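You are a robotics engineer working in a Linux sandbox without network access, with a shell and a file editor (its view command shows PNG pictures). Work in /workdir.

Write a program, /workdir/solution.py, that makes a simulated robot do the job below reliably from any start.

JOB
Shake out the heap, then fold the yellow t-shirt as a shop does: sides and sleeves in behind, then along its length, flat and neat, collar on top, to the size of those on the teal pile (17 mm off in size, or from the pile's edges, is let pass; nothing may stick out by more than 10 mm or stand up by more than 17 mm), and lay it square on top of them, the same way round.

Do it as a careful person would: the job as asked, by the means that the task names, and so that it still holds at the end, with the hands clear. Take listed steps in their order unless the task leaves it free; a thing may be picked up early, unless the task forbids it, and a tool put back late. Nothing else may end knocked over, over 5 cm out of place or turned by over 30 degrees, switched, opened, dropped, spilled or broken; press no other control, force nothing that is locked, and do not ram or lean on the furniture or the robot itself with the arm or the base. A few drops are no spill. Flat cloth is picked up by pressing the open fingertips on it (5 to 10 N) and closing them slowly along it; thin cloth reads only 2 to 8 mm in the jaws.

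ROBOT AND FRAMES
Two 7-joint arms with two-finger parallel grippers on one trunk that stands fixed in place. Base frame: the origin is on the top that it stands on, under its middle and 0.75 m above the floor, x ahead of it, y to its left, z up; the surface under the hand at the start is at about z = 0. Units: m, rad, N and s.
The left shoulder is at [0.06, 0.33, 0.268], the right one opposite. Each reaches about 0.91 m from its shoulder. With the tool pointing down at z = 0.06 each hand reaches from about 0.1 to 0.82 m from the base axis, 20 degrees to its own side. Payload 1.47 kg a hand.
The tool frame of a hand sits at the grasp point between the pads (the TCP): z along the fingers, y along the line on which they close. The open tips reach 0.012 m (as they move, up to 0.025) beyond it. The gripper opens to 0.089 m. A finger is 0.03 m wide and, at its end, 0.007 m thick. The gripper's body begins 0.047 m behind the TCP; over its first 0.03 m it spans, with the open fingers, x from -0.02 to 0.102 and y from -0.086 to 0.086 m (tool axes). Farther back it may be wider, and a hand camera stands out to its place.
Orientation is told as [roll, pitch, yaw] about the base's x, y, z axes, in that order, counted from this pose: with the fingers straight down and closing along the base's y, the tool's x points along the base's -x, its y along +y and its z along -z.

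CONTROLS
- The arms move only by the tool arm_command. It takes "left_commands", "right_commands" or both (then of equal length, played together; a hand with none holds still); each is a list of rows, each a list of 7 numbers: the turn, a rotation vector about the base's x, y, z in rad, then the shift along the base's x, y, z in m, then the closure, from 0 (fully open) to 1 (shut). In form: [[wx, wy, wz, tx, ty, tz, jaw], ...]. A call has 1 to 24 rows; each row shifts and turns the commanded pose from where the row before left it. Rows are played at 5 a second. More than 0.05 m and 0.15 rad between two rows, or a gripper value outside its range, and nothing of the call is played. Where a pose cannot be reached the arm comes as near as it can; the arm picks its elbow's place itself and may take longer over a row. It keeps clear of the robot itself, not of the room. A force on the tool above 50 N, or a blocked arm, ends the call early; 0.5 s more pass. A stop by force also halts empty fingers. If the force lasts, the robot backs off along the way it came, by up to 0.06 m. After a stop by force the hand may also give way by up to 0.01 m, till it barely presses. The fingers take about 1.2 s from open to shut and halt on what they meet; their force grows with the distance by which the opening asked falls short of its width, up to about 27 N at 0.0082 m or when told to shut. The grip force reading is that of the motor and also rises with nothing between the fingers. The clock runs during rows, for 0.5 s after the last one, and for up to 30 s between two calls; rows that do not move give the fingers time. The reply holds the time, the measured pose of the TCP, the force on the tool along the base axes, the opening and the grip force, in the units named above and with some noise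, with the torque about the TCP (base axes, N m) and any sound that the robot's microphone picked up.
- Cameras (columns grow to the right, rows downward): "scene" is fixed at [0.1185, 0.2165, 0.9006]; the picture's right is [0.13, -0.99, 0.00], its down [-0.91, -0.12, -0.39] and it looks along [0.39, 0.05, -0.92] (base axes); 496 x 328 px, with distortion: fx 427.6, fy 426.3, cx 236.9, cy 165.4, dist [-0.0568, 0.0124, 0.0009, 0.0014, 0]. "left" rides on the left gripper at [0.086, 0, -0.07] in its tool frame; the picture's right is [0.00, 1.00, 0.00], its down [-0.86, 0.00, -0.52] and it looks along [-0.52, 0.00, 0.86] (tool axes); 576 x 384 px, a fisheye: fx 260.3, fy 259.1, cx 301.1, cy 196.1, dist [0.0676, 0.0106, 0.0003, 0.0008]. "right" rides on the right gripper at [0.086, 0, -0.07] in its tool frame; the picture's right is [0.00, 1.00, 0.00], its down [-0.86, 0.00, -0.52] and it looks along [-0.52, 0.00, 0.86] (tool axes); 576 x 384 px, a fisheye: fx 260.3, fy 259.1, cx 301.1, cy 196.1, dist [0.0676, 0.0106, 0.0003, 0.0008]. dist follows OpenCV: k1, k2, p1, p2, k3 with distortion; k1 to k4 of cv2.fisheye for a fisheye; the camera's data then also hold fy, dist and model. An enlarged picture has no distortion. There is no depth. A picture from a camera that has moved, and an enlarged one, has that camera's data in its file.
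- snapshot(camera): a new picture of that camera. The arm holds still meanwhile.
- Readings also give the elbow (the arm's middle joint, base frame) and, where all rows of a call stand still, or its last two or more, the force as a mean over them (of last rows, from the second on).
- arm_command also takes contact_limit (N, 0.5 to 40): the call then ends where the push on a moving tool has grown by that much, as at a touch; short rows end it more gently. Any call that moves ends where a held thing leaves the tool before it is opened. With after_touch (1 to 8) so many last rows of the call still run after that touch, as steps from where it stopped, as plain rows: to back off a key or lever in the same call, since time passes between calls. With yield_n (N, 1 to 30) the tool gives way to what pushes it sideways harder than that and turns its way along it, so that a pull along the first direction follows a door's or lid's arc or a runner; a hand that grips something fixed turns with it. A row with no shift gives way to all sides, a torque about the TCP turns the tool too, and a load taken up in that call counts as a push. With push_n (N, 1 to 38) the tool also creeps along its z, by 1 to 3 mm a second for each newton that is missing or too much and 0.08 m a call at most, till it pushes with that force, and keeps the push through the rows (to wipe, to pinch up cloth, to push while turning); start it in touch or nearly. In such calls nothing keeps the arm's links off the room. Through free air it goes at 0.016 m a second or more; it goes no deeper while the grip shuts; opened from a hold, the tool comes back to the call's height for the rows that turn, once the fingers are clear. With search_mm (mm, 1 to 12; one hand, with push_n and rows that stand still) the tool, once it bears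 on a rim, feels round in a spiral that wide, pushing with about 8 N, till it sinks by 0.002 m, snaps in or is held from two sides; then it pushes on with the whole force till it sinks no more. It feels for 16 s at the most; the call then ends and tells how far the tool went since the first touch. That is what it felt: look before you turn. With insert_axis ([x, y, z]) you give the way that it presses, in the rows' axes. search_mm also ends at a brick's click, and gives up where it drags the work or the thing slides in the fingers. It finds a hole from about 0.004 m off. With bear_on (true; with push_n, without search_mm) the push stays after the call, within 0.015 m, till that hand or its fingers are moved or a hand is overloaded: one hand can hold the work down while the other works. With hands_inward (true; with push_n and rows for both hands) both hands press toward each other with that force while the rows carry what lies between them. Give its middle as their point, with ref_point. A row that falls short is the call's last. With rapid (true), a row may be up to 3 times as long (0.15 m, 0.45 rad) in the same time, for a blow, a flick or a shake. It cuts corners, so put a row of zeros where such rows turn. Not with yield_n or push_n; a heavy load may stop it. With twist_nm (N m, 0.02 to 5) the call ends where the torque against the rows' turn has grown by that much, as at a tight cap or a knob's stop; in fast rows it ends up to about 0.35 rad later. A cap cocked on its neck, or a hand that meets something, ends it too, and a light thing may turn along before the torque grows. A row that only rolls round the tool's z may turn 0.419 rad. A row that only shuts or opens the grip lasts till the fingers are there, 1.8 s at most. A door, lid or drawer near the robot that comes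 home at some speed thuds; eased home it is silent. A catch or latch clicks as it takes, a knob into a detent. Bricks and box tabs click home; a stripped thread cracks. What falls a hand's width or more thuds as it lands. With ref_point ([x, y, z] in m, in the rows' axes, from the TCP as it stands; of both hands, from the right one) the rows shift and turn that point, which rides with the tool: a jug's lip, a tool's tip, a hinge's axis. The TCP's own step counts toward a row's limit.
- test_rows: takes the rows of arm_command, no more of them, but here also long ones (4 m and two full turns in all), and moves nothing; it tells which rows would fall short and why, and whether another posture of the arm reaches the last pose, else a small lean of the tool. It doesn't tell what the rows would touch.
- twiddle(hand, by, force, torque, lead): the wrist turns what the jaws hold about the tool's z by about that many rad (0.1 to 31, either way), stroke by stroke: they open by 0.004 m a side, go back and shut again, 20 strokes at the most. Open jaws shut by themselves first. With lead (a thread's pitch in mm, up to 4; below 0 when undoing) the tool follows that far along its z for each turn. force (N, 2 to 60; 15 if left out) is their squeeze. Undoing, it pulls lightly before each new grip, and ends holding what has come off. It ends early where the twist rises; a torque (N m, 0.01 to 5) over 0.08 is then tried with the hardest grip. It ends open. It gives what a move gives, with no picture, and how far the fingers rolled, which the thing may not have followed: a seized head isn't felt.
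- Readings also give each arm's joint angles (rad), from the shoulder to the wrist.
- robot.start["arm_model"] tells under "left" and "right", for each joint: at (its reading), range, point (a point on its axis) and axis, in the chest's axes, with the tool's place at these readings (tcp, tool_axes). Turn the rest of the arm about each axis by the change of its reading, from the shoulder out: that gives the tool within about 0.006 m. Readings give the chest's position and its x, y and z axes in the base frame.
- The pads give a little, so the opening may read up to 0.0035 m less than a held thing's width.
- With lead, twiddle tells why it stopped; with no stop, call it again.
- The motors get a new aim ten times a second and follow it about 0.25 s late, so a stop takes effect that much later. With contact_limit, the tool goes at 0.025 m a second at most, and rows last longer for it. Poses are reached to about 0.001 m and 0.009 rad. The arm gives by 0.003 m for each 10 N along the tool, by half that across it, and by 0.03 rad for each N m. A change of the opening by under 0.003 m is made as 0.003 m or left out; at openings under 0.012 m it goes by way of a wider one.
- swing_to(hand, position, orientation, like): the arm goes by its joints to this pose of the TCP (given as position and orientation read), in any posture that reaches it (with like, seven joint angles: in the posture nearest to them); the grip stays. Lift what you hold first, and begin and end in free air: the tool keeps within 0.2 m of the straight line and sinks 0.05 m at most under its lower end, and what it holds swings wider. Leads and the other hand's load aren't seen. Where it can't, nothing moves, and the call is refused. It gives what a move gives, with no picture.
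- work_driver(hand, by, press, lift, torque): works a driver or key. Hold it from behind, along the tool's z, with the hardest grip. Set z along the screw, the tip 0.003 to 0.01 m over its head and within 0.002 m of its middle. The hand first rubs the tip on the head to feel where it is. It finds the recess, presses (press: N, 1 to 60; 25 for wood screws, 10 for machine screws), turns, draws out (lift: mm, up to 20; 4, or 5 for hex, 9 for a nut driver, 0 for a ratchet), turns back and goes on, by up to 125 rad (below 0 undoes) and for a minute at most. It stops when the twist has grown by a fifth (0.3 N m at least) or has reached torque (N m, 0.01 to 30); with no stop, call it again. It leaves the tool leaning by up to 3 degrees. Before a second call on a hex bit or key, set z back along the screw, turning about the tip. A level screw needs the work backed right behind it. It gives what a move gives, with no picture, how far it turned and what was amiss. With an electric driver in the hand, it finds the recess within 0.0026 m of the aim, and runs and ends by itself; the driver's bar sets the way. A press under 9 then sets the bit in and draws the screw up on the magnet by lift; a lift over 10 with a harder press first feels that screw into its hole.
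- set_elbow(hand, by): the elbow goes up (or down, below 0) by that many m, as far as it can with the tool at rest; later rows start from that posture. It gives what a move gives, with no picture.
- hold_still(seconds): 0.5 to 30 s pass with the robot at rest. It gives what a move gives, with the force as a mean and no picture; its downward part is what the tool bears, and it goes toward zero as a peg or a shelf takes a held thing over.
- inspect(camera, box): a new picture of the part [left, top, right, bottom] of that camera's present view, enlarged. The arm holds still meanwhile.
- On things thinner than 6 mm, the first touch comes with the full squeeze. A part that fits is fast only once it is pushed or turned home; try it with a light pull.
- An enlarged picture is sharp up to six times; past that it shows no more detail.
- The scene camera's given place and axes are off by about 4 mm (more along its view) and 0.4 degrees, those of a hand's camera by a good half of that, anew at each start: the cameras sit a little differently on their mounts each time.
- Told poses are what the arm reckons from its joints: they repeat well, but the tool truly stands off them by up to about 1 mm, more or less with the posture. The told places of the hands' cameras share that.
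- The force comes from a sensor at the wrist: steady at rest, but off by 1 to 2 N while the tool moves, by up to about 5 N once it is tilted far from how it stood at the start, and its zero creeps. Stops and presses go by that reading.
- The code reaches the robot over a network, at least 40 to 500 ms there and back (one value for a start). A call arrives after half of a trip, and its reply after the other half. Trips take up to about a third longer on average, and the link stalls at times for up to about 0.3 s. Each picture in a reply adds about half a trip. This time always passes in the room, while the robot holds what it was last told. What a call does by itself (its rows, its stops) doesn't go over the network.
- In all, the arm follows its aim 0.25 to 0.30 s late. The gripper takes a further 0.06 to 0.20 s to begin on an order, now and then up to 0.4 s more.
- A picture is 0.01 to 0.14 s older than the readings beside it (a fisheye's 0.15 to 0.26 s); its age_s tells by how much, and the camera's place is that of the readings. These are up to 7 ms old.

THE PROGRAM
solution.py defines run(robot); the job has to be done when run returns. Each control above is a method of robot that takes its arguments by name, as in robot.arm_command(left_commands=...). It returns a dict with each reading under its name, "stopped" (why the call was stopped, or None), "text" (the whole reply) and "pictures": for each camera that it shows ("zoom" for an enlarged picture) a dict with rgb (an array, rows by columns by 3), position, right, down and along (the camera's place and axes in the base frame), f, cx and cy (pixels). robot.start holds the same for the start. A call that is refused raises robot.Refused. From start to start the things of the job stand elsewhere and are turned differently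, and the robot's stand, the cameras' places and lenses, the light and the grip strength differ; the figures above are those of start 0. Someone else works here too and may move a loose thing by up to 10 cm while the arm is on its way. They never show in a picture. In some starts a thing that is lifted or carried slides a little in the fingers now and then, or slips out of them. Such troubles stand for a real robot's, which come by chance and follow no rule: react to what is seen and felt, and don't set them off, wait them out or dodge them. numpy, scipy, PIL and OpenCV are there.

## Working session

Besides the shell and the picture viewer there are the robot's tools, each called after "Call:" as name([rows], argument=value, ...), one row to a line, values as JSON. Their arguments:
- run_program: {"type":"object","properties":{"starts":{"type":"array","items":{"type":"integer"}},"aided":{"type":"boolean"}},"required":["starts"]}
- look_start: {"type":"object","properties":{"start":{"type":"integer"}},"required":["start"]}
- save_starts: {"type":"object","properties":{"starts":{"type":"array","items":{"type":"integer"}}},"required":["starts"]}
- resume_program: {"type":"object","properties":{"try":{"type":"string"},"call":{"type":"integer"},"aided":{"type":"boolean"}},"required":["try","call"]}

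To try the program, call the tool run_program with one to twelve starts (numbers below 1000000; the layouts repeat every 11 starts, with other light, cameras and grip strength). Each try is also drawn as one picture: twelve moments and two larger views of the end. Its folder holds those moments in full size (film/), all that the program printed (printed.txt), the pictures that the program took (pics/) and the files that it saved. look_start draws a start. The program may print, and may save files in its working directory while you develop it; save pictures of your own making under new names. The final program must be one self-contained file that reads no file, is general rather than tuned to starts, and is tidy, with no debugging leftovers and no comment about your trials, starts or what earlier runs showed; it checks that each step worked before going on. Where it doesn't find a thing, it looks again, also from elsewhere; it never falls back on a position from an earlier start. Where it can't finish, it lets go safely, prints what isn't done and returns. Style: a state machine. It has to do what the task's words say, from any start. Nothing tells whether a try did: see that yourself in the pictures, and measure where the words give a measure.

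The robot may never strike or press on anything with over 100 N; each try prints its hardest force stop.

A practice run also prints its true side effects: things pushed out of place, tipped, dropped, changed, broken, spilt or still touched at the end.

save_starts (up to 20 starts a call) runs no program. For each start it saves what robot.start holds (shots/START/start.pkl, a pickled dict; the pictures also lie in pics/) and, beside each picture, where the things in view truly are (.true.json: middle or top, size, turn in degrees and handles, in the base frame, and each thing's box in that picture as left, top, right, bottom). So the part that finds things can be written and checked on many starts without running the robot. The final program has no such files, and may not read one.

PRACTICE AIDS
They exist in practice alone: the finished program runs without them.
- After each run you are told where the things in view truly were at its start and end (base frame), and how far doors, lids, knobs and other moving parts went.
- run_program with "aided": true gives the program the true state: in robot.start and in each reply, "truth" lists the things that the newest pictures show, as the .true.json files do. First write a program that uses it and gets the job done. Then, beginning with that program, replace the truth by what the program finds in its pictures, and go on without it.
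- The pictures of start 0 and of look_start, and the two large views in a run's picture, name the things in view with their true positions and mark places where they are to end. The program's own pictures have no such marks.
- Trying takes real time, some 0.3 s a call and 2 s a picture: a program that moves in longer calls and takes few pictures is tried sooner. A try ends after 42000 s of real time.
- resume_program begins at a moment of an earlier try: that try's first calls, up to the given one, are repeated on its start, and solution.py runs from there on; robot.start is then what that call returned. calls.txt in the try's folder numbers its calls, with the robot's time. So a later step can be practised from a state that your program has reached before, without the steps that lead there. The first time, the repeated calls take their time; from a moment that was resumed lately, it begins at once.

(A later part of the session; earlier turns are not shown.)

```bash
cd /workdir; cat dev/parts/0_head.py dev/parts/1_see.py
```

```text
"""Shake out a heaped t-shirt, fold it as a shop does and lay it on the pile.

The shirt stays face up throughout, and its own weight makes the folds:

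    FIND_PILE    measure the teal pile
    SHAKE_OUT    take the heap by its two farthest corners, stretch, shake and lay it down
    LAY_FLAT     hang it by the hem corners and lay it out with the collar away from the robot
    FOLD_SIDES   hang it by one fold line and lay it out and back, so both sides end up behind
    FOLD_LENGTH  hang the strip by its middle and lay it down with the collar on top
    PLACE        carry the packet by its collar end and lay it on the pile
    INSPECT      measure the result against the pile
    UNFOLD       hang a badly folded shirt by its neck and shake it open, to begin anew

Every state looks at the shirt first, and goes back to an earlier state if the step before it
has not worked.
"""
from contextlib import suppress
from dataclasses import dataclass, replace
from enum import Enum

import cv2
import numpy as np
from scipy.spatial.transform import Rotation

HANDS = ('left', 'right')
SIDES = (('left', 1), ('right', -1))
SHOULDER = {'left': np.array([0.06, 0.33, 0.268]), 'right': np.array([0.06, -0.33, 0.268])}
TABLE = (-0.04, 0.74, -0.70, 0.47)  # the part of the top that is searched: x from, to, y from, to
WALL = 0.69                         # the arms stay short of this x, and under the shelf above it
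TIP = 0.025                         # from the TCP to the shut fingertips
OPEN = 0.089


class Mishap(Exception):
    """A step has not gone as planned; the shirt has to be looked at anew."""


# ---------------------------------------------------------------- plane geometry

def norm(v):
    return np.linalg.norm(v, axis=-1)


def unit(v):
    return np.asarray(v, float) / (norm(v) + 1e-12)


def left_of(v):
    return np.array([-v[1], v[0]])


def angle(v):
    return float(np.arctan2(v[1], v[0]))


def heading(a):
    return np.array([np.cos(a), np.sin(a)])


def wrap(a, about=0.0, period=2 * np.pi):
    return about + (a - about + period / 2) % period - period / 2


@dataclass
class Axes:
    """A frame on the table; its coordinates are (along, to the left)."""
    origin: np.ndarray
    up: np.ndarray

    def local(self, points):
        return (points - self.origin) @ np.c_[self.up, left_of(self.up)]

    def point(self, along, across=0.0):
        return self.origin + along * self.up + across * left_of(self.up)


# ---------------------------------------------------------------- pictures

class View:
    """One picture with its camera; for a hand camera also the fingers that block its sight."""

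    def __init__(self, reply, camera):
        picture = reply['pictures'][camera]
        self.rgb = np.ascontiguousarray(picture['rgb'], np.uint8)
        self.position = np.array(picture['position'], float)
        u, _, vt = np.linalg.svd(np.array([picture['right'], picture['down'], picture['along']]))
        self.axes = u @ vt
        self.focal = np.array([picture['f'], picture.get('fy', picture['f'])])
        self.centre = np.array([picture['cx'], picture['cy']])
        self.dist = np.array(picture.get('dist', np.zeros(5)), float)
        self.fisheye = picture.get('model') == 'fisheye'
        self.hand = None
        if camera in HANDS:
            self.hand = (np.array(reply[camera + '_position']), tool_axes(reply, camera),
                         reply[camera + '_finger_gap'])

    def project(self, points):
        q = (points - self.position) @ self.axes.T
        if self.fisheye:
            r = norm(q[..., :2]) + 1e-12
            theta = np.arctan2(r, q[..., 2])
            scale = theta * np.polyval([*self.dist[3::-1], 1], theta ** 2) / r
        else:
            depth = np.maximum(q[..., 2], 1e-3)
            r2 = np.minimum((norm(q[..., :2]) / depth) ** 2, 2.0)
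            scale = np.polyval([self.dist[1], self.dist[0], 1], r2) / depth
        return q[..., :2] * scale[..., None] * self.focal + self.centre

    def sees(self, points):
        pixels = self.project(points)
        height, width = self.rgb.shape[:2]
        seen = np.all((pixels > 2) & (pixels < [width - 3, height - 3]), axis=-1)
        if self.hand is None:
            return seen
        tcp, axes, gap = self.hand
        eye, ray = (self.position - tcp) @ axes, (points - self.position) @ axes
        drop = np.maximum(-ray[..., 0], 1e-6)
        depth = eye[2] + ray[..., 2] * (eye[0] - 0.018) / drop
        aside = np.abs(eye[1] + ray[..., 1] * (eye[0] + 0.018) / drop)
        between = (aside < gap / 2 - 0.008) & (depth > -0.02)
        in_lens = norm((pixels - self.centre) / self.focal) < 1.1
        return seen & in_lens & ((depth > (0.02 if gap > 0.08 else 0.031)) | between)


class Grid:
    """Square cells on a level plane; rows run along -x and columns along -y."""
    COARSE = 4

    def __init__(self, x0, x1, y0, y1, cell=0.002):
        self.corner, self.cell = np.array([x1, y1]), cell
        rows, columns = (int(span / cell / self.COARSE) + 1 for span in (x1 - x0, y1 - y0))
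        self.shape = (rows * self.COARSE, columns * self.COARSE)
        knots = np.stack(np.mgrid[:rows, :columns], -1) * self.COARSE + (self.COARSE - 1) / 2
        self.knots = self.to_table(knots)

    @classmethod
    def around(cls, centre, half, cell):
        return cls(centre[0] - half, centre[0] + half, centre[1] - half, centre[1] + half, cell)

    def to_table(self, cells):
        return self.corner - np.asarray(cells) * self.cell

    def points(self, mask):
        return self.to_table(np.argwhere(mask))

    def _spread(self, values):
        return cv2.resize(values.astype(np.float32), self.shape[::-1])

    def _plane(self, z):
        return np.dstack([self.knots, np.full(self.knots.shape[:2], z)])

    def sample(self, view, image, z):
        """The image as it would look painted on the plane at height z."""
        return cv2.remap(image, self._spread(view.project(self._plane(z))), None, cv2.INTER_LINEAR)

    def seen(self, view, z):
        return self._spread(view.sees(self._plane(z))) > 0.99


def yellowness(r, g, b):
    """Positive on the yellow cloth and on its brown print."""
    return np.minimum(((r + g) / 2 - b) / ((r + g + b) / 3 + 8) - 0.34, (r - g) / (r + g + 8) + 0.02)


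def brownness(r, g, b):
    """The hue, from about 0.3 on the yellow cloth to twice that on its print."""
    return (r - g) / np.maximum(r - b, 0.25 * r + 4)


def tealness(r, g, b):
    return (np.minimum(g, b) - r) / ((r + g + b) / 3 + 8) - 0.3


def fuse(views, grid, z, colour):
    """The least colour score of the views that see each cell, and where any of them does."""
    score = np.full(grid.shape, np.inf, np.float32)
    for view in views:
        rgb = cv2.GaussianBlur(view.rgb.astype(np.float32), (0, 0), 0.7)
        here = grid.sample(view, colour(*cv2.split(rgb)), z)
        score = np.where(grid.seen(view, z), np.minimum(score, here), score)
    seen = np.isfinite(score)
    return np.where(seen, score, -1), seen


def disc(radius):
    return cv2.getStructuringElement(cv2.MORPH_ELLIPSE, (2 * radius + 1, 2 * radius + 1))


class Patch:
    """The largest region of a mask, with its holes filled and its outline in table coordinates."""
    STEP = 0.002

    def __init__(self, grid, contour, seen):
        self.grid = grid
        self.mask = cv2.drawContours(np.zeros(grid.shape, np.uint8), [contour], 0, 1, cv2.FILLED)
        self.area = self.mask.sum() * grid.cell ** 2
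        self.centre = grid.points(self.mask).mean(0)
        grown = cv2.dilate(np.pad(self.mask, 2), disc(2)) > 0
        self.whole = bool(np.pad(seen, 2)[grown].all())
        line = grid.to_table(contour[:, 0, ::-1])
        if np.sum(line[:, 0] * np.roll(line[:, 1], -1) - line[:, 1] * np.roll(line[:, 0], -1)) < 0:
            line = line[::-1]
        line = sum(np.roll(line, k, 0) for k in range(-1, 2)) / 3
        tangent = np.roll(line, -2, 0) - np.roll(line, 2, 0)
        line += grid.cell / 2 * tangent[:, ::-1] * [1, -1] / (norm(tangent)[:, None] + 1e-9)
        line = np.vstack([line, line[:1]])
        run = np.r_[0, np.cumsum(norm(np.diff(line, axis=0)))]
        steps = np.arange(0, run[-1], self.STEP)
        self.outline = np.c_[np.interp(steps, run, line[:, 0]), np.interp(steps, run, line[:, 1])]

    @classmethod
    def largest(cls, grid, mask, seen, least_area):
        mask = cv2.morphologyEx(mask.astype(np.uint8), cv2.MORPH_OPEN, disc(1))
        mask = cv2.morphologyEx(mask, cv2.MORPH_CLOSE, disc(1))
        contours = cv2.findContours(mask, cv2.RETR_EXTERNAL, cv2.CHAIN_APPROX_NONE)[0]
        contour = max(contours, key=cv2.contourArea, default=None)
        if contour is None or cv2.contourArea(contour) * grid.cell ** 2 < least_area:
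            return None
        return cls(grid, contour, seen)

    def corners(self, reach=0.024, least_turn=0.6):
        """Indices into the outline of its outward corners, counter-clockwise."""
        k = int(reach / self.STEP)
        before = self.outline - np.roll(self.outline, k, 0)
        after = np.roll(self.outline, -k, 0) - self.outline
        turn = np.arctan2(before[:, 0] * after[:, 1] - before[:, 1] * after[:, 0],
                          np.sum(before * after, 1))
        peak = np.max([np.roll(turn, i) for i in range(-k, k + 1)], 0)
        return np.flatnonzero((turn == peak) & (turn > least_turn))

    def between(self, start, end):
        """The outline from one index counter-clockwise to another."""
        return np.roll(self.outline, -start, 0)[:(end - start) % len(self.outline) + 1]


def find_patch(views, grid, z, colour, least_area=0.004):
    score, seen = fuse(views, grid, z, colour)
    return Patch.largest(grid, score > 0, seen, least_area)


def find_print(views, shirt, z):
    """The middle of the round print on the chest, or None if it does not show in full."""
    score, seen = fuse(views, shirt.grid, z, brownness)
    inside = shirt.mask > 0
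    plain = np.percentile(score[inside], 40)
    spot = Patch.largest(shirt.grid, inside & (score > plain + 0.11), seen, 0.004)
    if spot is None:
        return None
    radii = norm(spot.outline - spot.centre)
    return spot.centre if radii.std() < 0.2 * radii.mean() else None


def heights(views, grid, low, high, step=0.003):
    """The height of the surface in each cell: the plane on which the views' textures agree."""
    def blur(image, metres):
        return cv2.GaussianBlur(image, (0, 0), metres / grid.cell)

    textures = []
    for view in views:
        grey = np.log(view.rgb.astype(np.float32) @ np.float32([0.4, 0.5, 0.1]) + 8)
        fine = cv2.GaussianBlur(grey, (0, 0), 0.7) - cv2.GaussianBlur(grey, (0, 0), 3.0)
        textures.append(fine / np.sqrt(cv2.GaussianBlur(fine ** 2, (0, 0), 4.0) + 1e-6))
    levels = np.arange(low, high, step)
    agreement = []
    for z in levels:
        layers = [grid.sample(v, t, z) * grid.seen(v, z) for v, t in zip(views, textures)]
        agreement.append(blur(sum(layers) ** 2 - sum(layer ** 2 for layer in layers), 0.007))
    agreement = np.array(agreement)
    best = np.clip(agreement.argmax(0), 1, len(levels) - 2)
    below, at, above = (np.take_along_axis(agreement, best[None] + k, 0)[0] for k in (-1, 0, 1))
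    shift = np.clip(0.5 * (above - below) / np.maximum(2 * at - above - below, 1e-6), -1, 1)
    return cv2.medianBlur((levels[best] + step * shift).astype(np.float32), 5)


def level(views):
    """Correct the cameras' given height so that the bare table comes out at zero."""
    x, y, _ = np.mean([view.position for view in views], 0)
    grid = Grid(max(x - 0.22, 0.1), min(x + 0.22, WALL - 0.02), y - 0.22, min(y + 0.22, TABLE[3] - 0.04))
    cloth = np.maximum(fuse(views, grid, 0, yellowness)[0], fuse(views, grid, 0, tealness)[0]) > 0
    bare = cv2.dilate(cloth.astype(np.uint8), disc(15)) == 0
    bare &= sum(grid.seen(view, 0) * 1 for view in views) == len(views)
    if bare.sum() > 1500:
        floor = np.median(heights(views, grid, -0.024, 0.025)[bare])
        for view in views:
            view.position[2] -= floor


# ---------------------------------------------------------------- what the outlines show

def crossings(local, values, axis=0):
    """Where an outline is lowest and highest in one coordinate at given values of the other."""
    rows = []
    for value in values:
        near = local[np.abs(local[:, axis] - value) < 0.0025, 1 - axis]
        rows.append((near.min(), near.max()) if len(near) else (np.nan, np.nan))
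    return np.array(rows)


@dataclass
class Box:
    """A folded shirt: axes in its middle that point to the collar, its size and its outline."""
    axes: Axes
    length: float
    width: float
    fill: float
    outline: np.ndarray

    @property
    def size(self):
        return np.array([self.length, self.width])

    def across(self, along):
        """Axes halfway between the side edges at this place along the box, and the width there."""
        right, left = crossings(self.outline, [along])[0]
        return Axes(self.axes.point(along, (right + left) / 2), self.axes.up), left - right

    def shoulders(self, inset, half=0.072):
        """Axes on the line that runs this far inside the shoulders."""
        middle = crossings(self.outline, [self.length / 2 - 0.05]).mean()
        along = np.nanmean(crossings(self.outline, [middle - half, middle + half], axis=1)[:, 1])
        return Axes(self.axes.point(along - inset, middle), self.axes.up)

    def stick_out(self):
        """How far the side edges and the fold reach beyond where most of each lies."""
        shares = np.linspace(-0.4, 0.4, 41)
        sides = crossings(self.outline, shares * self.length) * [-1, 1]
        fold = -crossings(self.outline, shares * self.width, axis=1)[:, 0]
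        return max(np.nanmax(edge) - np.nanmedian(edge) for edge in (*sides.T, fold))


def fit_box(patch, towards):
    """The box along the patch's side edges whose collar end lies about towards a direction."""
    turn = np.radians(cv2.minAreaRect(patch.outline.astype(np.float32))[2])
    axes = Axes(patch.centre, heading(wrap(turn, angle(towards), np.pi / 2)))
    for _ in range(3):
        local = axes.local(patch.outline)
        low, high = local[:, 0].min(), local[:, 0].max()
        along = low + (high - low) * np.linspace(0.12, 0.8, 16)
        slope, offset = np.polyfit(along - (low + high) / 2, crossings(local, along).mean(1), 1)
        axes = Axes(axes.point((low + high) / 2, offset), heading(angle(axes.up) + slope))
    local = axes.local(patch.outline)
    length, width = np.ptp(local, axis=0)
    return Box(axes, length, width, patch.area / (length * width), local)


def fit_pile(patch):
    """The box of a folded shirt; its collar is at the short side with the sloping shoulders."""
    _, size, turn = cv2.minAreaRect(patch.outline.astype(np.float32))
    lengthwise = heading(np.radians(turn + (0 if size[0] > size[1] else 90)))
    along = (patch.grid.points(patch.mask) - patch.centre) @ lengthwise
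    ends = np.sum(along > along.max() - 0.015), np.sum(along < along.min() + 0.015)
    return fit_box(patch, lengthwise if ends[0] < ends[1] else -lengthwise)


def find_bump(views, shirt, base):
    """Where a folded shirt is highest, and by how much it rises there above most of it."""
    grid = Grid.around(shirt.centre, 0.15, 0.0015)
    inside = cv2.erode(find_patch(views, grid, base + 0.02, yellowness).mask, disc(10)) > 0
    surface = heights(views, grid, base - 0.01, base + 0.08)[inside]
    usual, peak = np.percentile(surface, (50, 98))
    highest = grid.points(inside)[surface >= peak]
    return highest[norm(highest[:, None] - highest).sum(1).argmin()], peak - usual


def diameter(outline):
    """The two points of an outline that lie farthest apart."""
    hull = cv2.convexHull(outline.astype(np.float32))[:, 0].astype(float)
    apart = norm(hull[:, None] - hull)
    return hull[list(np.unravel_index(apart.argmax(), apart.shape))]


@dataclass
class Hem:
    """Axes from the middle of the hem into the shirt, and the hem's width."""
    axes: Axes
    width: float


def find_hem(shirt, chest):
    """The straight edge between two corners that is most like a hem, if there is one."""
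    best, least = None, 9.0
    corners = shirt.corners()
    for start in corners:
        for end in corners:
            edge = shirt.between(start, end)
            width = norm(edge[-1] - edge[0])
            if not 0.22 < width < 0.36:
                continue
            axes = Axes((edge[0] + edge[-1]) / 2, left_of(unit(edge[-1] - edge[0])))
            bend = np.abs(axes.local(edge)[:, 0]).max()
            cost = (bend / 0.012) ** 2 + ((width - 0.315) / 0.04) ** 2
            if chest is not None:
                cost += np.sum(((axes.local(chest) - [0.26, 0]) / 0.04) ** 2)
            if cost < least:
                best, least = Hem(axes, width), cost
    return best


def sleeve_ends(outline, hem):
    """The points that reach farthest to either side, away from the hem."""
    along, across = hem.axes.local(outline).T
    bonus = np.minimum(along - 0.2, 0)
    return outline[[np.argmax(bonus + across), np.argmax(bonus - across)]]


@dataclass
class Spread:
    """A shirt that lies open and face up: axes from the middle of its hem, and its outline."""
    axes: Axes
    outline: np.ndarray

    def ends(self, across):
        """The hem and the top edge at these places across the shirt."""
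        return crossings(self.outline, across, axis=1)


def fit_spread(shirt, chest):
    """The shirt's axes if its body lies flat from the hem to both shoulders, else None."""
    hem = find_hem(shirt, chest)
    if hem is None or chest is None:
        return None
    axes, width = Axes(hem.axes.origin, unit(chest - hem.axes.origin)), hem.width
    spread = Spread(axes, axes.local(shirt.outline))
    sides = crossings(spread.outline, np.linspace(0.03, 0.17, 8)) * [-1, 1]
    tops = spread.ends(np.linspace(-0.1, 0.1, 9))[:, 1]
    flat = width > 0.29 and np.all(np.abs(sides - width / 2) < 0.025) and np.all(tops > 1.2 * width)
    return spread if flat else None
```

```bash
cd /workdir; cat dev/parts/2_move.py
```

```text
# ---------------------------------------------------------------- hand poses
# A pose is a vector: the shut fingertips' x, y, z, the yaw, the lean of the fingers from straight
# down (x and y part, in rad) and the opening. At yaw 0 the jaws close along y.

XY, XYZ, Z, YAW, LEAN, TURNS, GAP = slice(2), slice(3), 2, 3, slice(4, 6), slice(3, 6), 6
DOWN = np.diag([-1.0, 1.0, -1.0])
WAITING = {'left': (0.47, 0.20), 'right': (0.46, -0.42)}   # where the hands wait between steps
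AT_EASE = (0.3, 0.0)                                       # the swivels of the left and right elbow
# Balls round the gripper, its camera and the wrist: x, y, z from the fingertips, and the radius.
BALLS = np.array([[0, 0.068, -0.085, 0.02], [0, -0.068, -0.085, 0.02], [0.084, 0, -0.095, 0.022],
                  [0, 0, -0.11, 0.042], [0, 0, -0.17, 0.045], [0, 0, -0.23, 0.045],
                  [0, 0, -0.29, 0.048]])


def pose(xy, z, yaw, lean=(0.0, 0.0), gap=0.0):
    return np.array([xy[0], xy[1], z, yaw, lean[0], lean[1], gap], float)


def alter(base, z=None, yaw=None, lean=None, gap=None, shift=(0, 0, 0)):
    new = base.copy()
    for index, value in ((Z, z), (YAW, yaw), (LEAN, lean), (GAP, gap)):
        if value is not None:
            new[index] = value
    new[XYZ] += shift
    return new


def frames(yaw, leans):
    """The tool's axes, as columns, for one lean or for many."""
    tilt = Rotation.from_rotvec(np.asarray(leans) @ [[0, -1, 0], [1, 0, 0]])
    return (tilt * Rotation.from_rotvec([0, 0, yaw])).as_matrix() @ DOWN


def frame(at):
    return frames(at[YAW], at[LEAN])


def tool_axes(reply, hand):
    return Rotation.from_euler('xyz', reply[hand + '_orientation']).as_matrix() @ DOWN


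def azimuth(hand, xy):
    return angle(xy - SHOULDER[hand][XY])


def camera_pose(xy, z, yaw):
    """The pose that puts the hand's camera there, with its free sight centred straight down."""
    at = pose((0, 0), 0, yaw, -0.26 * heading(yaw), OPEN)
    return alter(at, shift=[*xy, z] - frame(at) @ [0.086, 0, -0.07 - TIP])


def pressing(at, gap, reached, row):
    """A row that orders this gap while the jaws have reached another. The fingers swing forward as
    they shut, so the hand rises to keep the press even; a slight twist keeps the row from waiting."""
    rise = 0.008 * norm(at[LEAN]) - 0.055 + np.sqrt(0.055 ** 2 - (reached / 2 - 0.009) ** 2)
    return alter(at, yaw=at[YAW] + 0.01 * (row % 2), gap=gap, shift=(0, 0, rise))


def balls(hand, at, leans):
    """The middles and radii of the balls round the hand; the last one is the forearm's end."""
    axes = frames(at[YAW], leans)
    fingers = axes[:, :, 2]
    wrist = at[XYZ] - 0.272 * fingers
    home = SHOULDER[hand] - wrist
    home -= fingers * np.sum(home * fingers, 1)[:, None]
    forearm = wrist + 0.076 * home / (norm(home)[:, None] + 1e-9)
    middles = at[XYZ] + np.einsum('nij,kj->nki', axes, BALLS[:, :3])
    return np.concatenate([middles, forearm[:, None]], 1), np.r_[BALLS[:, 3], 0.05]


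def strain(hand, at, leans, other=None):
    """For each lean, by how far the hand intrudes on the room or lies out of the arm's reach."""
    def outside(*parts):
        return np.hypot(*(np.maximum(part, 0) for part in parts))

    middles, radii = balls(hand, at, leans)
    x, y, z = np.moveaxis(middles, -1, 0)
    pole = np.array([-0.02, 0.0])
    room = [WALL - 0.012 - x, z - 0.008, outside(WALL - 0.24 - x, 0.58 - z) - 0.02,
            norm(middles[..., XY] - pole) - 0.035, outside(np.hypot(x, y) - 0.05, z - 0.09) - 0.01]
    room += [outside(norm(middles[..., XY] - s[XY]), z - 0.28) - 0.08 for s in SHOULDER.values()]
    if other is not None:
        others, sizes = balls(HANDS[hand == 'left'], other, other[None, LEAN])
        room.append((norm(middles[:, :, None] - others[0]) - sizes).min(-1) - 0.015)
    arm, pole = middles[:, -1] - SHOULDER[hand], pole - SHOULDER[hand][XY]
    share = np.clip(arm[:, XY] @ pole / norm(arm[:, XY]) ** 2, 0, 1)
    excess = [(radii - np.min(room, 0)).max(1), norm(arm) - 0.625, 0.2 - norm(arm),
              0.085 - norm(pole - share[:, None] * arm[:, XY])]
    return np.maximum(excess, 0).sum(0)


def cleared(hand, at, axis=None, other=None, stiffness=3.0):
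    """The pose, leaned as little as clears the room; a lean across the axis costs more."""
    bearing = azimuth(hand, at[XY] - 0.2 * frame(at)[XY, 2])
    at = alter(at, yaw=np.clip(at[YAW], min(bearing, 0.45) - 5.8, bearing - 0.45))
    if strain(hand, at, at[None, LEAN], other)[0] == 0:
        return at
    axis = heading(bearing) if axis is None else axis
    best = np.zeros(2)
    for step, count in ((0.12, 11), (0.025, 5)):
        tries = best + step * (np.argwhere(np.ones((2 * count + 1,) * 2)) - count)
        leans = at[LEAN] + tries @ [axis, left_of(axis)]
        cost = (200 * strain(hand, at, leans, other) + tries ** 2 @ [1, stiffness]
                + 10 * (norm(leans) > 1.5))
        best, lean = tries[cost.argmin()], leans[cost.argmin()]
    return alter(at, lean=lean)


def joints_for(start, hand, tcp, axes, guess):
    """Joint angles near a guess that reach a tool pose, the third joint staying as guessed."""
    model = start['arm_model'][hand]
    angles, free = np.array(guess, float), [0, 1, 3, 4, 5, 6]
    for _ in range(25):
        turn, shift, lines = np.eye(3), np.array(start['chest position']), []
        for change, point, axis in zip(angles - model['at'], model['point'], model['axis']):
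            lines.append((turn @ point + shift, turn @ axis))
            step = Rotation.from_rotvec(change * unit(axis)).as_matrix()
            turn, shift = turn @ step, shift + turn @ (point - step @ point)
        now = turn @ model['tcp'] + shift
        error = np.r_[tcp - now, Rotation.from_matrix(axes @ model['tool_axes'] @ turn.T).as_rotvec()]
        rates = np.array([np.r_[np.cross(axis, now - point), axis] for point, axis in lines])[free]
        angles[free] += np.clip(np.linalg.solve(rates @ rates.T + 1e-4 * np.eye(6), rates @ error),
                                -0.3, 0.3)
    return angles


def both_cleared(poses, axis, stiffness):
    left = cleared('left', poses['left'], axis, None, stiffness)
    right = cleared('right', poses['right'], axis, left, stiffness)
    return {'left': cleared('left', left, axis, right, stiffness), 'right': right}


# ---------------------------------------------------------------- the arms

class Arms:
    """Moves both hands along straight legs between poses, and pinches cloth with them."""
    LEAST_HOLD = 0.001

    def __init__(self, robot):
        self.robot, self.reply = robot, robot.start
        self.at = {}
        for hand, sign in SIDES:
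            near = sign * self.reply[hand + '_joint angles'][6] - np.pi
            near += azimuth(hand, np.array(self.reply[hand + '_position'][:2]))
            self.at[hand] = self.measured(hand, pose((0, 0), 0, near, gap=self.gap(hand)))

    @property
    def time(self):
        return self.reply['time']

    def gap(self, hand):
        return self.reply[hand + '_finger_gap']

    def measured(self, hand, like):
        axes = tool_axes(self.reply, hand)
        tip = self.reply[hand + '_position'] + TIP * axes[:, 2]
        lean = unit(axes[XY, 2]) * np.arccos(np.clip(-axes[2, 2], -1, 1))
        yaw = -angle(frames(0, lean).T @ axes[:, 0])
        return pose(tip, tip[Z], wrap(yaw, like[YAW]), lean, like[GAP])

    def rest(self):
        self.reply = self.robot.hold_still(seconds=0.5)

    def view(self, camera):
        return View({**self.reply, 'pictures': self.robot.snapshot(camera=camera)['pictures']}, camera)

    def _track(self, legs, stride, turn):
        """Poses of both hands, one pair a row; a leg may ask for a least number of 'rows'."""
        track = [self.at]
        for leg in legs:
            start = track[-1]
            change = {hand: leg.get(hand, start[hand]) - start[hand] for hand in HANDS}
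            rows = max(max((norm(d[XYZ]) + TIP * norm(d[LEAN])) / stride,
                           max(norm(d[TURNS]), abs(d[YAW]) + 0.5 * norm(d[LEAN])) / turn)
                       for d in change.values())
            rows = int(np.ceil(max(rows, leg.get('rows', 1))))
            track += [{hand: start[hand] + change[hand] * row / rows for hand in HANDS}
                      for row in range(1, rows + 1)]
        return track[1:]

    def _play(self, track, hands, options):
        commands = {}
        for hand in hands:
            poses = [self.at[hand]] + [row[hand] for row in track]
            axes = [frame(at) for at in poses]
            tcp = [at[XYZ] - TIP * r[:, 2] for at, r in zip(poses, axes)]
            commands[hand + '_commands'] = [
                np.r_[Rotation.from_matrix(axes[k] @ axes[k - 1].T).as_rotvec(), tcp[k] - tcp[k - 1],
                      np.clip(1 - poses[k][GAP] / OPEN, 0, 1)].tolist() for k in range(1, len(poses))]
        try:
            self.reply = self.robot.arm_command(**commands, **options)
        except self.robot.Refused as refusal:
            raise Mishap(f'a move was refused: {refusal}') from None

    def move(self, *legs, stride=0.045, contact_limit=None):
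        """Follow the legs. With a contact limit, end at a touch and tell whether there was one."""
        rapid = stride > 0.045
        options = {'rapid': True} if rapid else {}
        if contact_limit:
            options['contact_limit'] = contact_limit
        hands = [hand for hand in HANDS if any(hand in leg for leg in legs)]
        todo = self._track(legs, stride, 0.33 if rapid else 0.135)
        for row in todo:
            for hand in hands:
                at = row[hand]
                if at[Z] > 0.02 and strain(hand, at, at[None, LEAN])[0] > 0.008:
                    row[hand] = cleared(hand, at)
        setbacks = 0
        while todo:
            todo = self._track(todo, *((0.14, 0.42) if rapid else (0.0485, 0.145)))
            part, todo = todo[:24], todo[24:]
            self._play(part, hands, options)
            now = {hand: self.measured(hand, part[-1][hand]) for hand in HANDS}
            misses = [max(norm((row[h] - now[h])[XYZ]) + 0.1 * norm((row[h] - now[h])[TURNS])
                          for h in hands) for row in part]
            stopped = self.reply['stopped']
            if not stopped and misses[-1] < 0.014:
                self.at = part[-1]
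                continue
            self.at = {**self.at, **{hand: now[hand] for hand in hands}}
            if stopped and contact_limit and 'left the tool' not in stopped:
                return True
            setbacks += 1
            if stopped or setbacks > 3:
                raise Mishap(stopped or 'an arm cannot reach its way')
            todo = part[min(int(np.argmin(misses)) + 1, len(part) - 1):] + todo
        return False

    def travel(self, poses, stride=0.09):
        """Go through free air, rising clear of the cloth first."""
        risen = {hand: alter(at, z=max(at[Z], 0.11)) for hand, at in self.at.items()}
        self.move(risen, poses, stride=stride)

    def unwind(self, hand, swivel):
        """Set the elbow anew, by small swings that leave the tool in its place."""
        at, axes = self.at[hand], frame(self.at[hand])
        tcp = at[XYZ] - TIP * axes[:, 2]
        angles = np.array(self.reply[hand + '_joint angles'])
        steps = int(abs(swivel - angles[2]) / 0.42 + 0.7)
        try:
            for third in np.linspace(angles[2], swivel, steps + 1)[1:]:
                angles[[0, 2]] += (third - angles[2]) * np.array([-1, 1])
                angles = joints_for(self.robot.start, hand, tcp, axes, angles)
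                self.reply = self.robot.swing_to(
                    hand=hand, position=tcp.tolist(), like=angles.tolist(),
                    orientation=Rotation.from_matrix(axes @ DOWN).as_euler('xyz').tolist())
                if self.reply['stopped']:
                    raise Mishap(self.reply['stopped'])
        except self.robot.Refused:
            pass
        finally:
            self.at = {**self.at, hand: self.measured(hand, at)}

    def park(self, swivels=AT_EASE):
        # A wrist that is bent backwards may flip over unless it first bends forwards on the spot.
        bent_back = {hand: alter(at, z=max(at[Z], 0.13), lean=(0, 0)) for hand, at in self.at.items()
                     if self.reply[hand + '_joint angles'][5] < 0.1}
        if bent_back:
            self.move(bent_back)
        self.travel({hand: cleared(hand, pose(WAITING[hand], 0.17, at[YAW], gap=OPEN))
                     for hand, at in self.at.items()})
        for hand, swivel in zip(HANDS, swivels):
            self.unwind(hand, swivel)

    def pinch(self, grips):
        """Set the open fingertips on the cloth and shut them along it."""
        legs = [{hand: pressing(at, share * at[GAP], min(1.0, share + 0.2) * at[GAP], row)
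                 for hand, at in grips.items()}
                for row, share in enumerate((1, 1, 0.8, 0.6, 0.4, 0.2, 0, 0, 0))]
        self.move({hand: alter(at, shift=(0, 0, 0.025)) for hand, at in grips.items()},
                  {**legs[0], 'rows': 2}, *legs[1:])
        if any(self.gap(hand) < self.LEAST_HOLD for hand in grips):
            raise Mishap('a pinch has missed the cloth')

    def shut_hands(self):
        return {hand: at for hand, at in self.at.items() if at[GAP] < OPEN - 0.001}

    def set_down(self):
        """Bring down cloth that hangs from a hand, drawing it out over the free part of the table."""
        if any(at[Z] > 0.15 for at in self.shut_hands().values()):
            middle = (self.at['left'] + self.at['right']) / 2
            shift = np.r_[[0.5, -0.22] - middle[XY], 0]
            lowered = {hand: alter(at, z=0.07, lean=at[LEAN] - middle[LEAN], shift=shift)
                       for hand, at in self.at.items()}
            self.move(both_cleared(lowered, heading(0), 3.0))

    def release(self, gap=0.025, sweep=None):
        """Open a little and draw the fingers back along themselves, after a sweep if given."""
        opened = {hand: alter(at, gap=max(at[GAP], gap)) for hand, at in self.shut_hands().items()}
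        if not opened:
            return
        legs = [{hand: alter(at, yaw=at[YAW] + 0.01 * (row % 2)) for hand, at in opened.items()}
                for row in range(1, 5)]
        if sweep is not None:
            opened = {hand: alter(at, shift=sweep) for hand, at in opened.items()}
            legs.append({**opened, 'rows': 4})
        back = {hand: alter(at, shift=[0, 0, 0.01] - 0.05 * frame(at)[:, 2])
                for hand, at in opened.items()}
        self.move(*legs, {**back, 'rows': 3})


class Hold:
    """Cloth that both hands have pinched, carried by the line between them.

    The line runs along the top of the pinched ridge, which lies `depth` inside the jaws."""

    def __init__(self, arms, grips, depth=0.0, splay=0.0):
        self.arms, self.grips, self.depth, self.splay = arms, grips, depth, splay
        across = grips['left'][XY] - grips['right'][XY]
        self.half = norm(across) / 2
        self.start = Axes(grips['right'][XY] + across / 2, -left_of(unit(across)))
        self.line = None

    def _poses(self, line):
        x, y, bearing, z, lean, slant = line
        axes = Axes(np.array([x, y]), heading(bearing))
        poses = {hand: pose(axes.point(0, sign * self.half), z + sign * slant,
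                            self.grips[hand][YAW] + bearing - angle(self.start.up),
                            lean * axes.up - sign * self.splay * left_of(axes.up))
                 for hand, sign in SIDES}
        poses = both_cleared(poses, axes.up, 1.5 if self.splay else 3.0)
        return {hand: alter(at, shift=self.depth * frame(at)[:, 2]) for hand, at in poses.items()}

    def carry(self, *stops, stride=0.045):
        """Go from stop to stop: axes, the place along them, the height, the fingers' lean along
        them and, if any, by how much the left hand is higher than the middle."""
        legs = []
        if self.line is None:
            legs.append({hand: alter(at, gap=0, shift=(0, 0, 0.035)) for hand, at in self.grips.items()})
            self.line = np.r_[self.start.origin, angle(self.start.up),
                              self.grips['left'][Z] + 0.035 + self.depth, 0, 0]
        for axes, along, z, lean, *slant in stops:
            line = np.r_[axes.point(along), wrap(angle(axes.up), self.line[2]), z, lean, slant or 0]
            parts = int(abs(line[2] - self.line[2]) / 0.38) + 1
            legs += [self._poses(way) for way in np.linspace(self.line, line, parts + 1)[1:]]
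            self.line = line
        self.arms.move(*legs, stride=stride)
        if any(self.arms.gap(hand) < Arms.LEAST_HOLD / 2 for hand in HANDS):
            raise Mishap('the cloth has slipped out of a hand')

    def tauten(self, most, ease):
        """Part the hands until the cloth pulls, and ease it again."""
        at = self.arms.at
        across = np.r_[unit(at['left'][XY] - at['right'][XY]), 0]
        self.arms.move({hand: alter(at[hand], shift=sign * most * across) for hand, sign in SIDES},
                       contact_limit=3.0)
        self.half += sum(sign * (self.arms.at[hand] - at[hand])[XYZ] @ across
                         for hand, sign in SIDES) / 2 - ease
```

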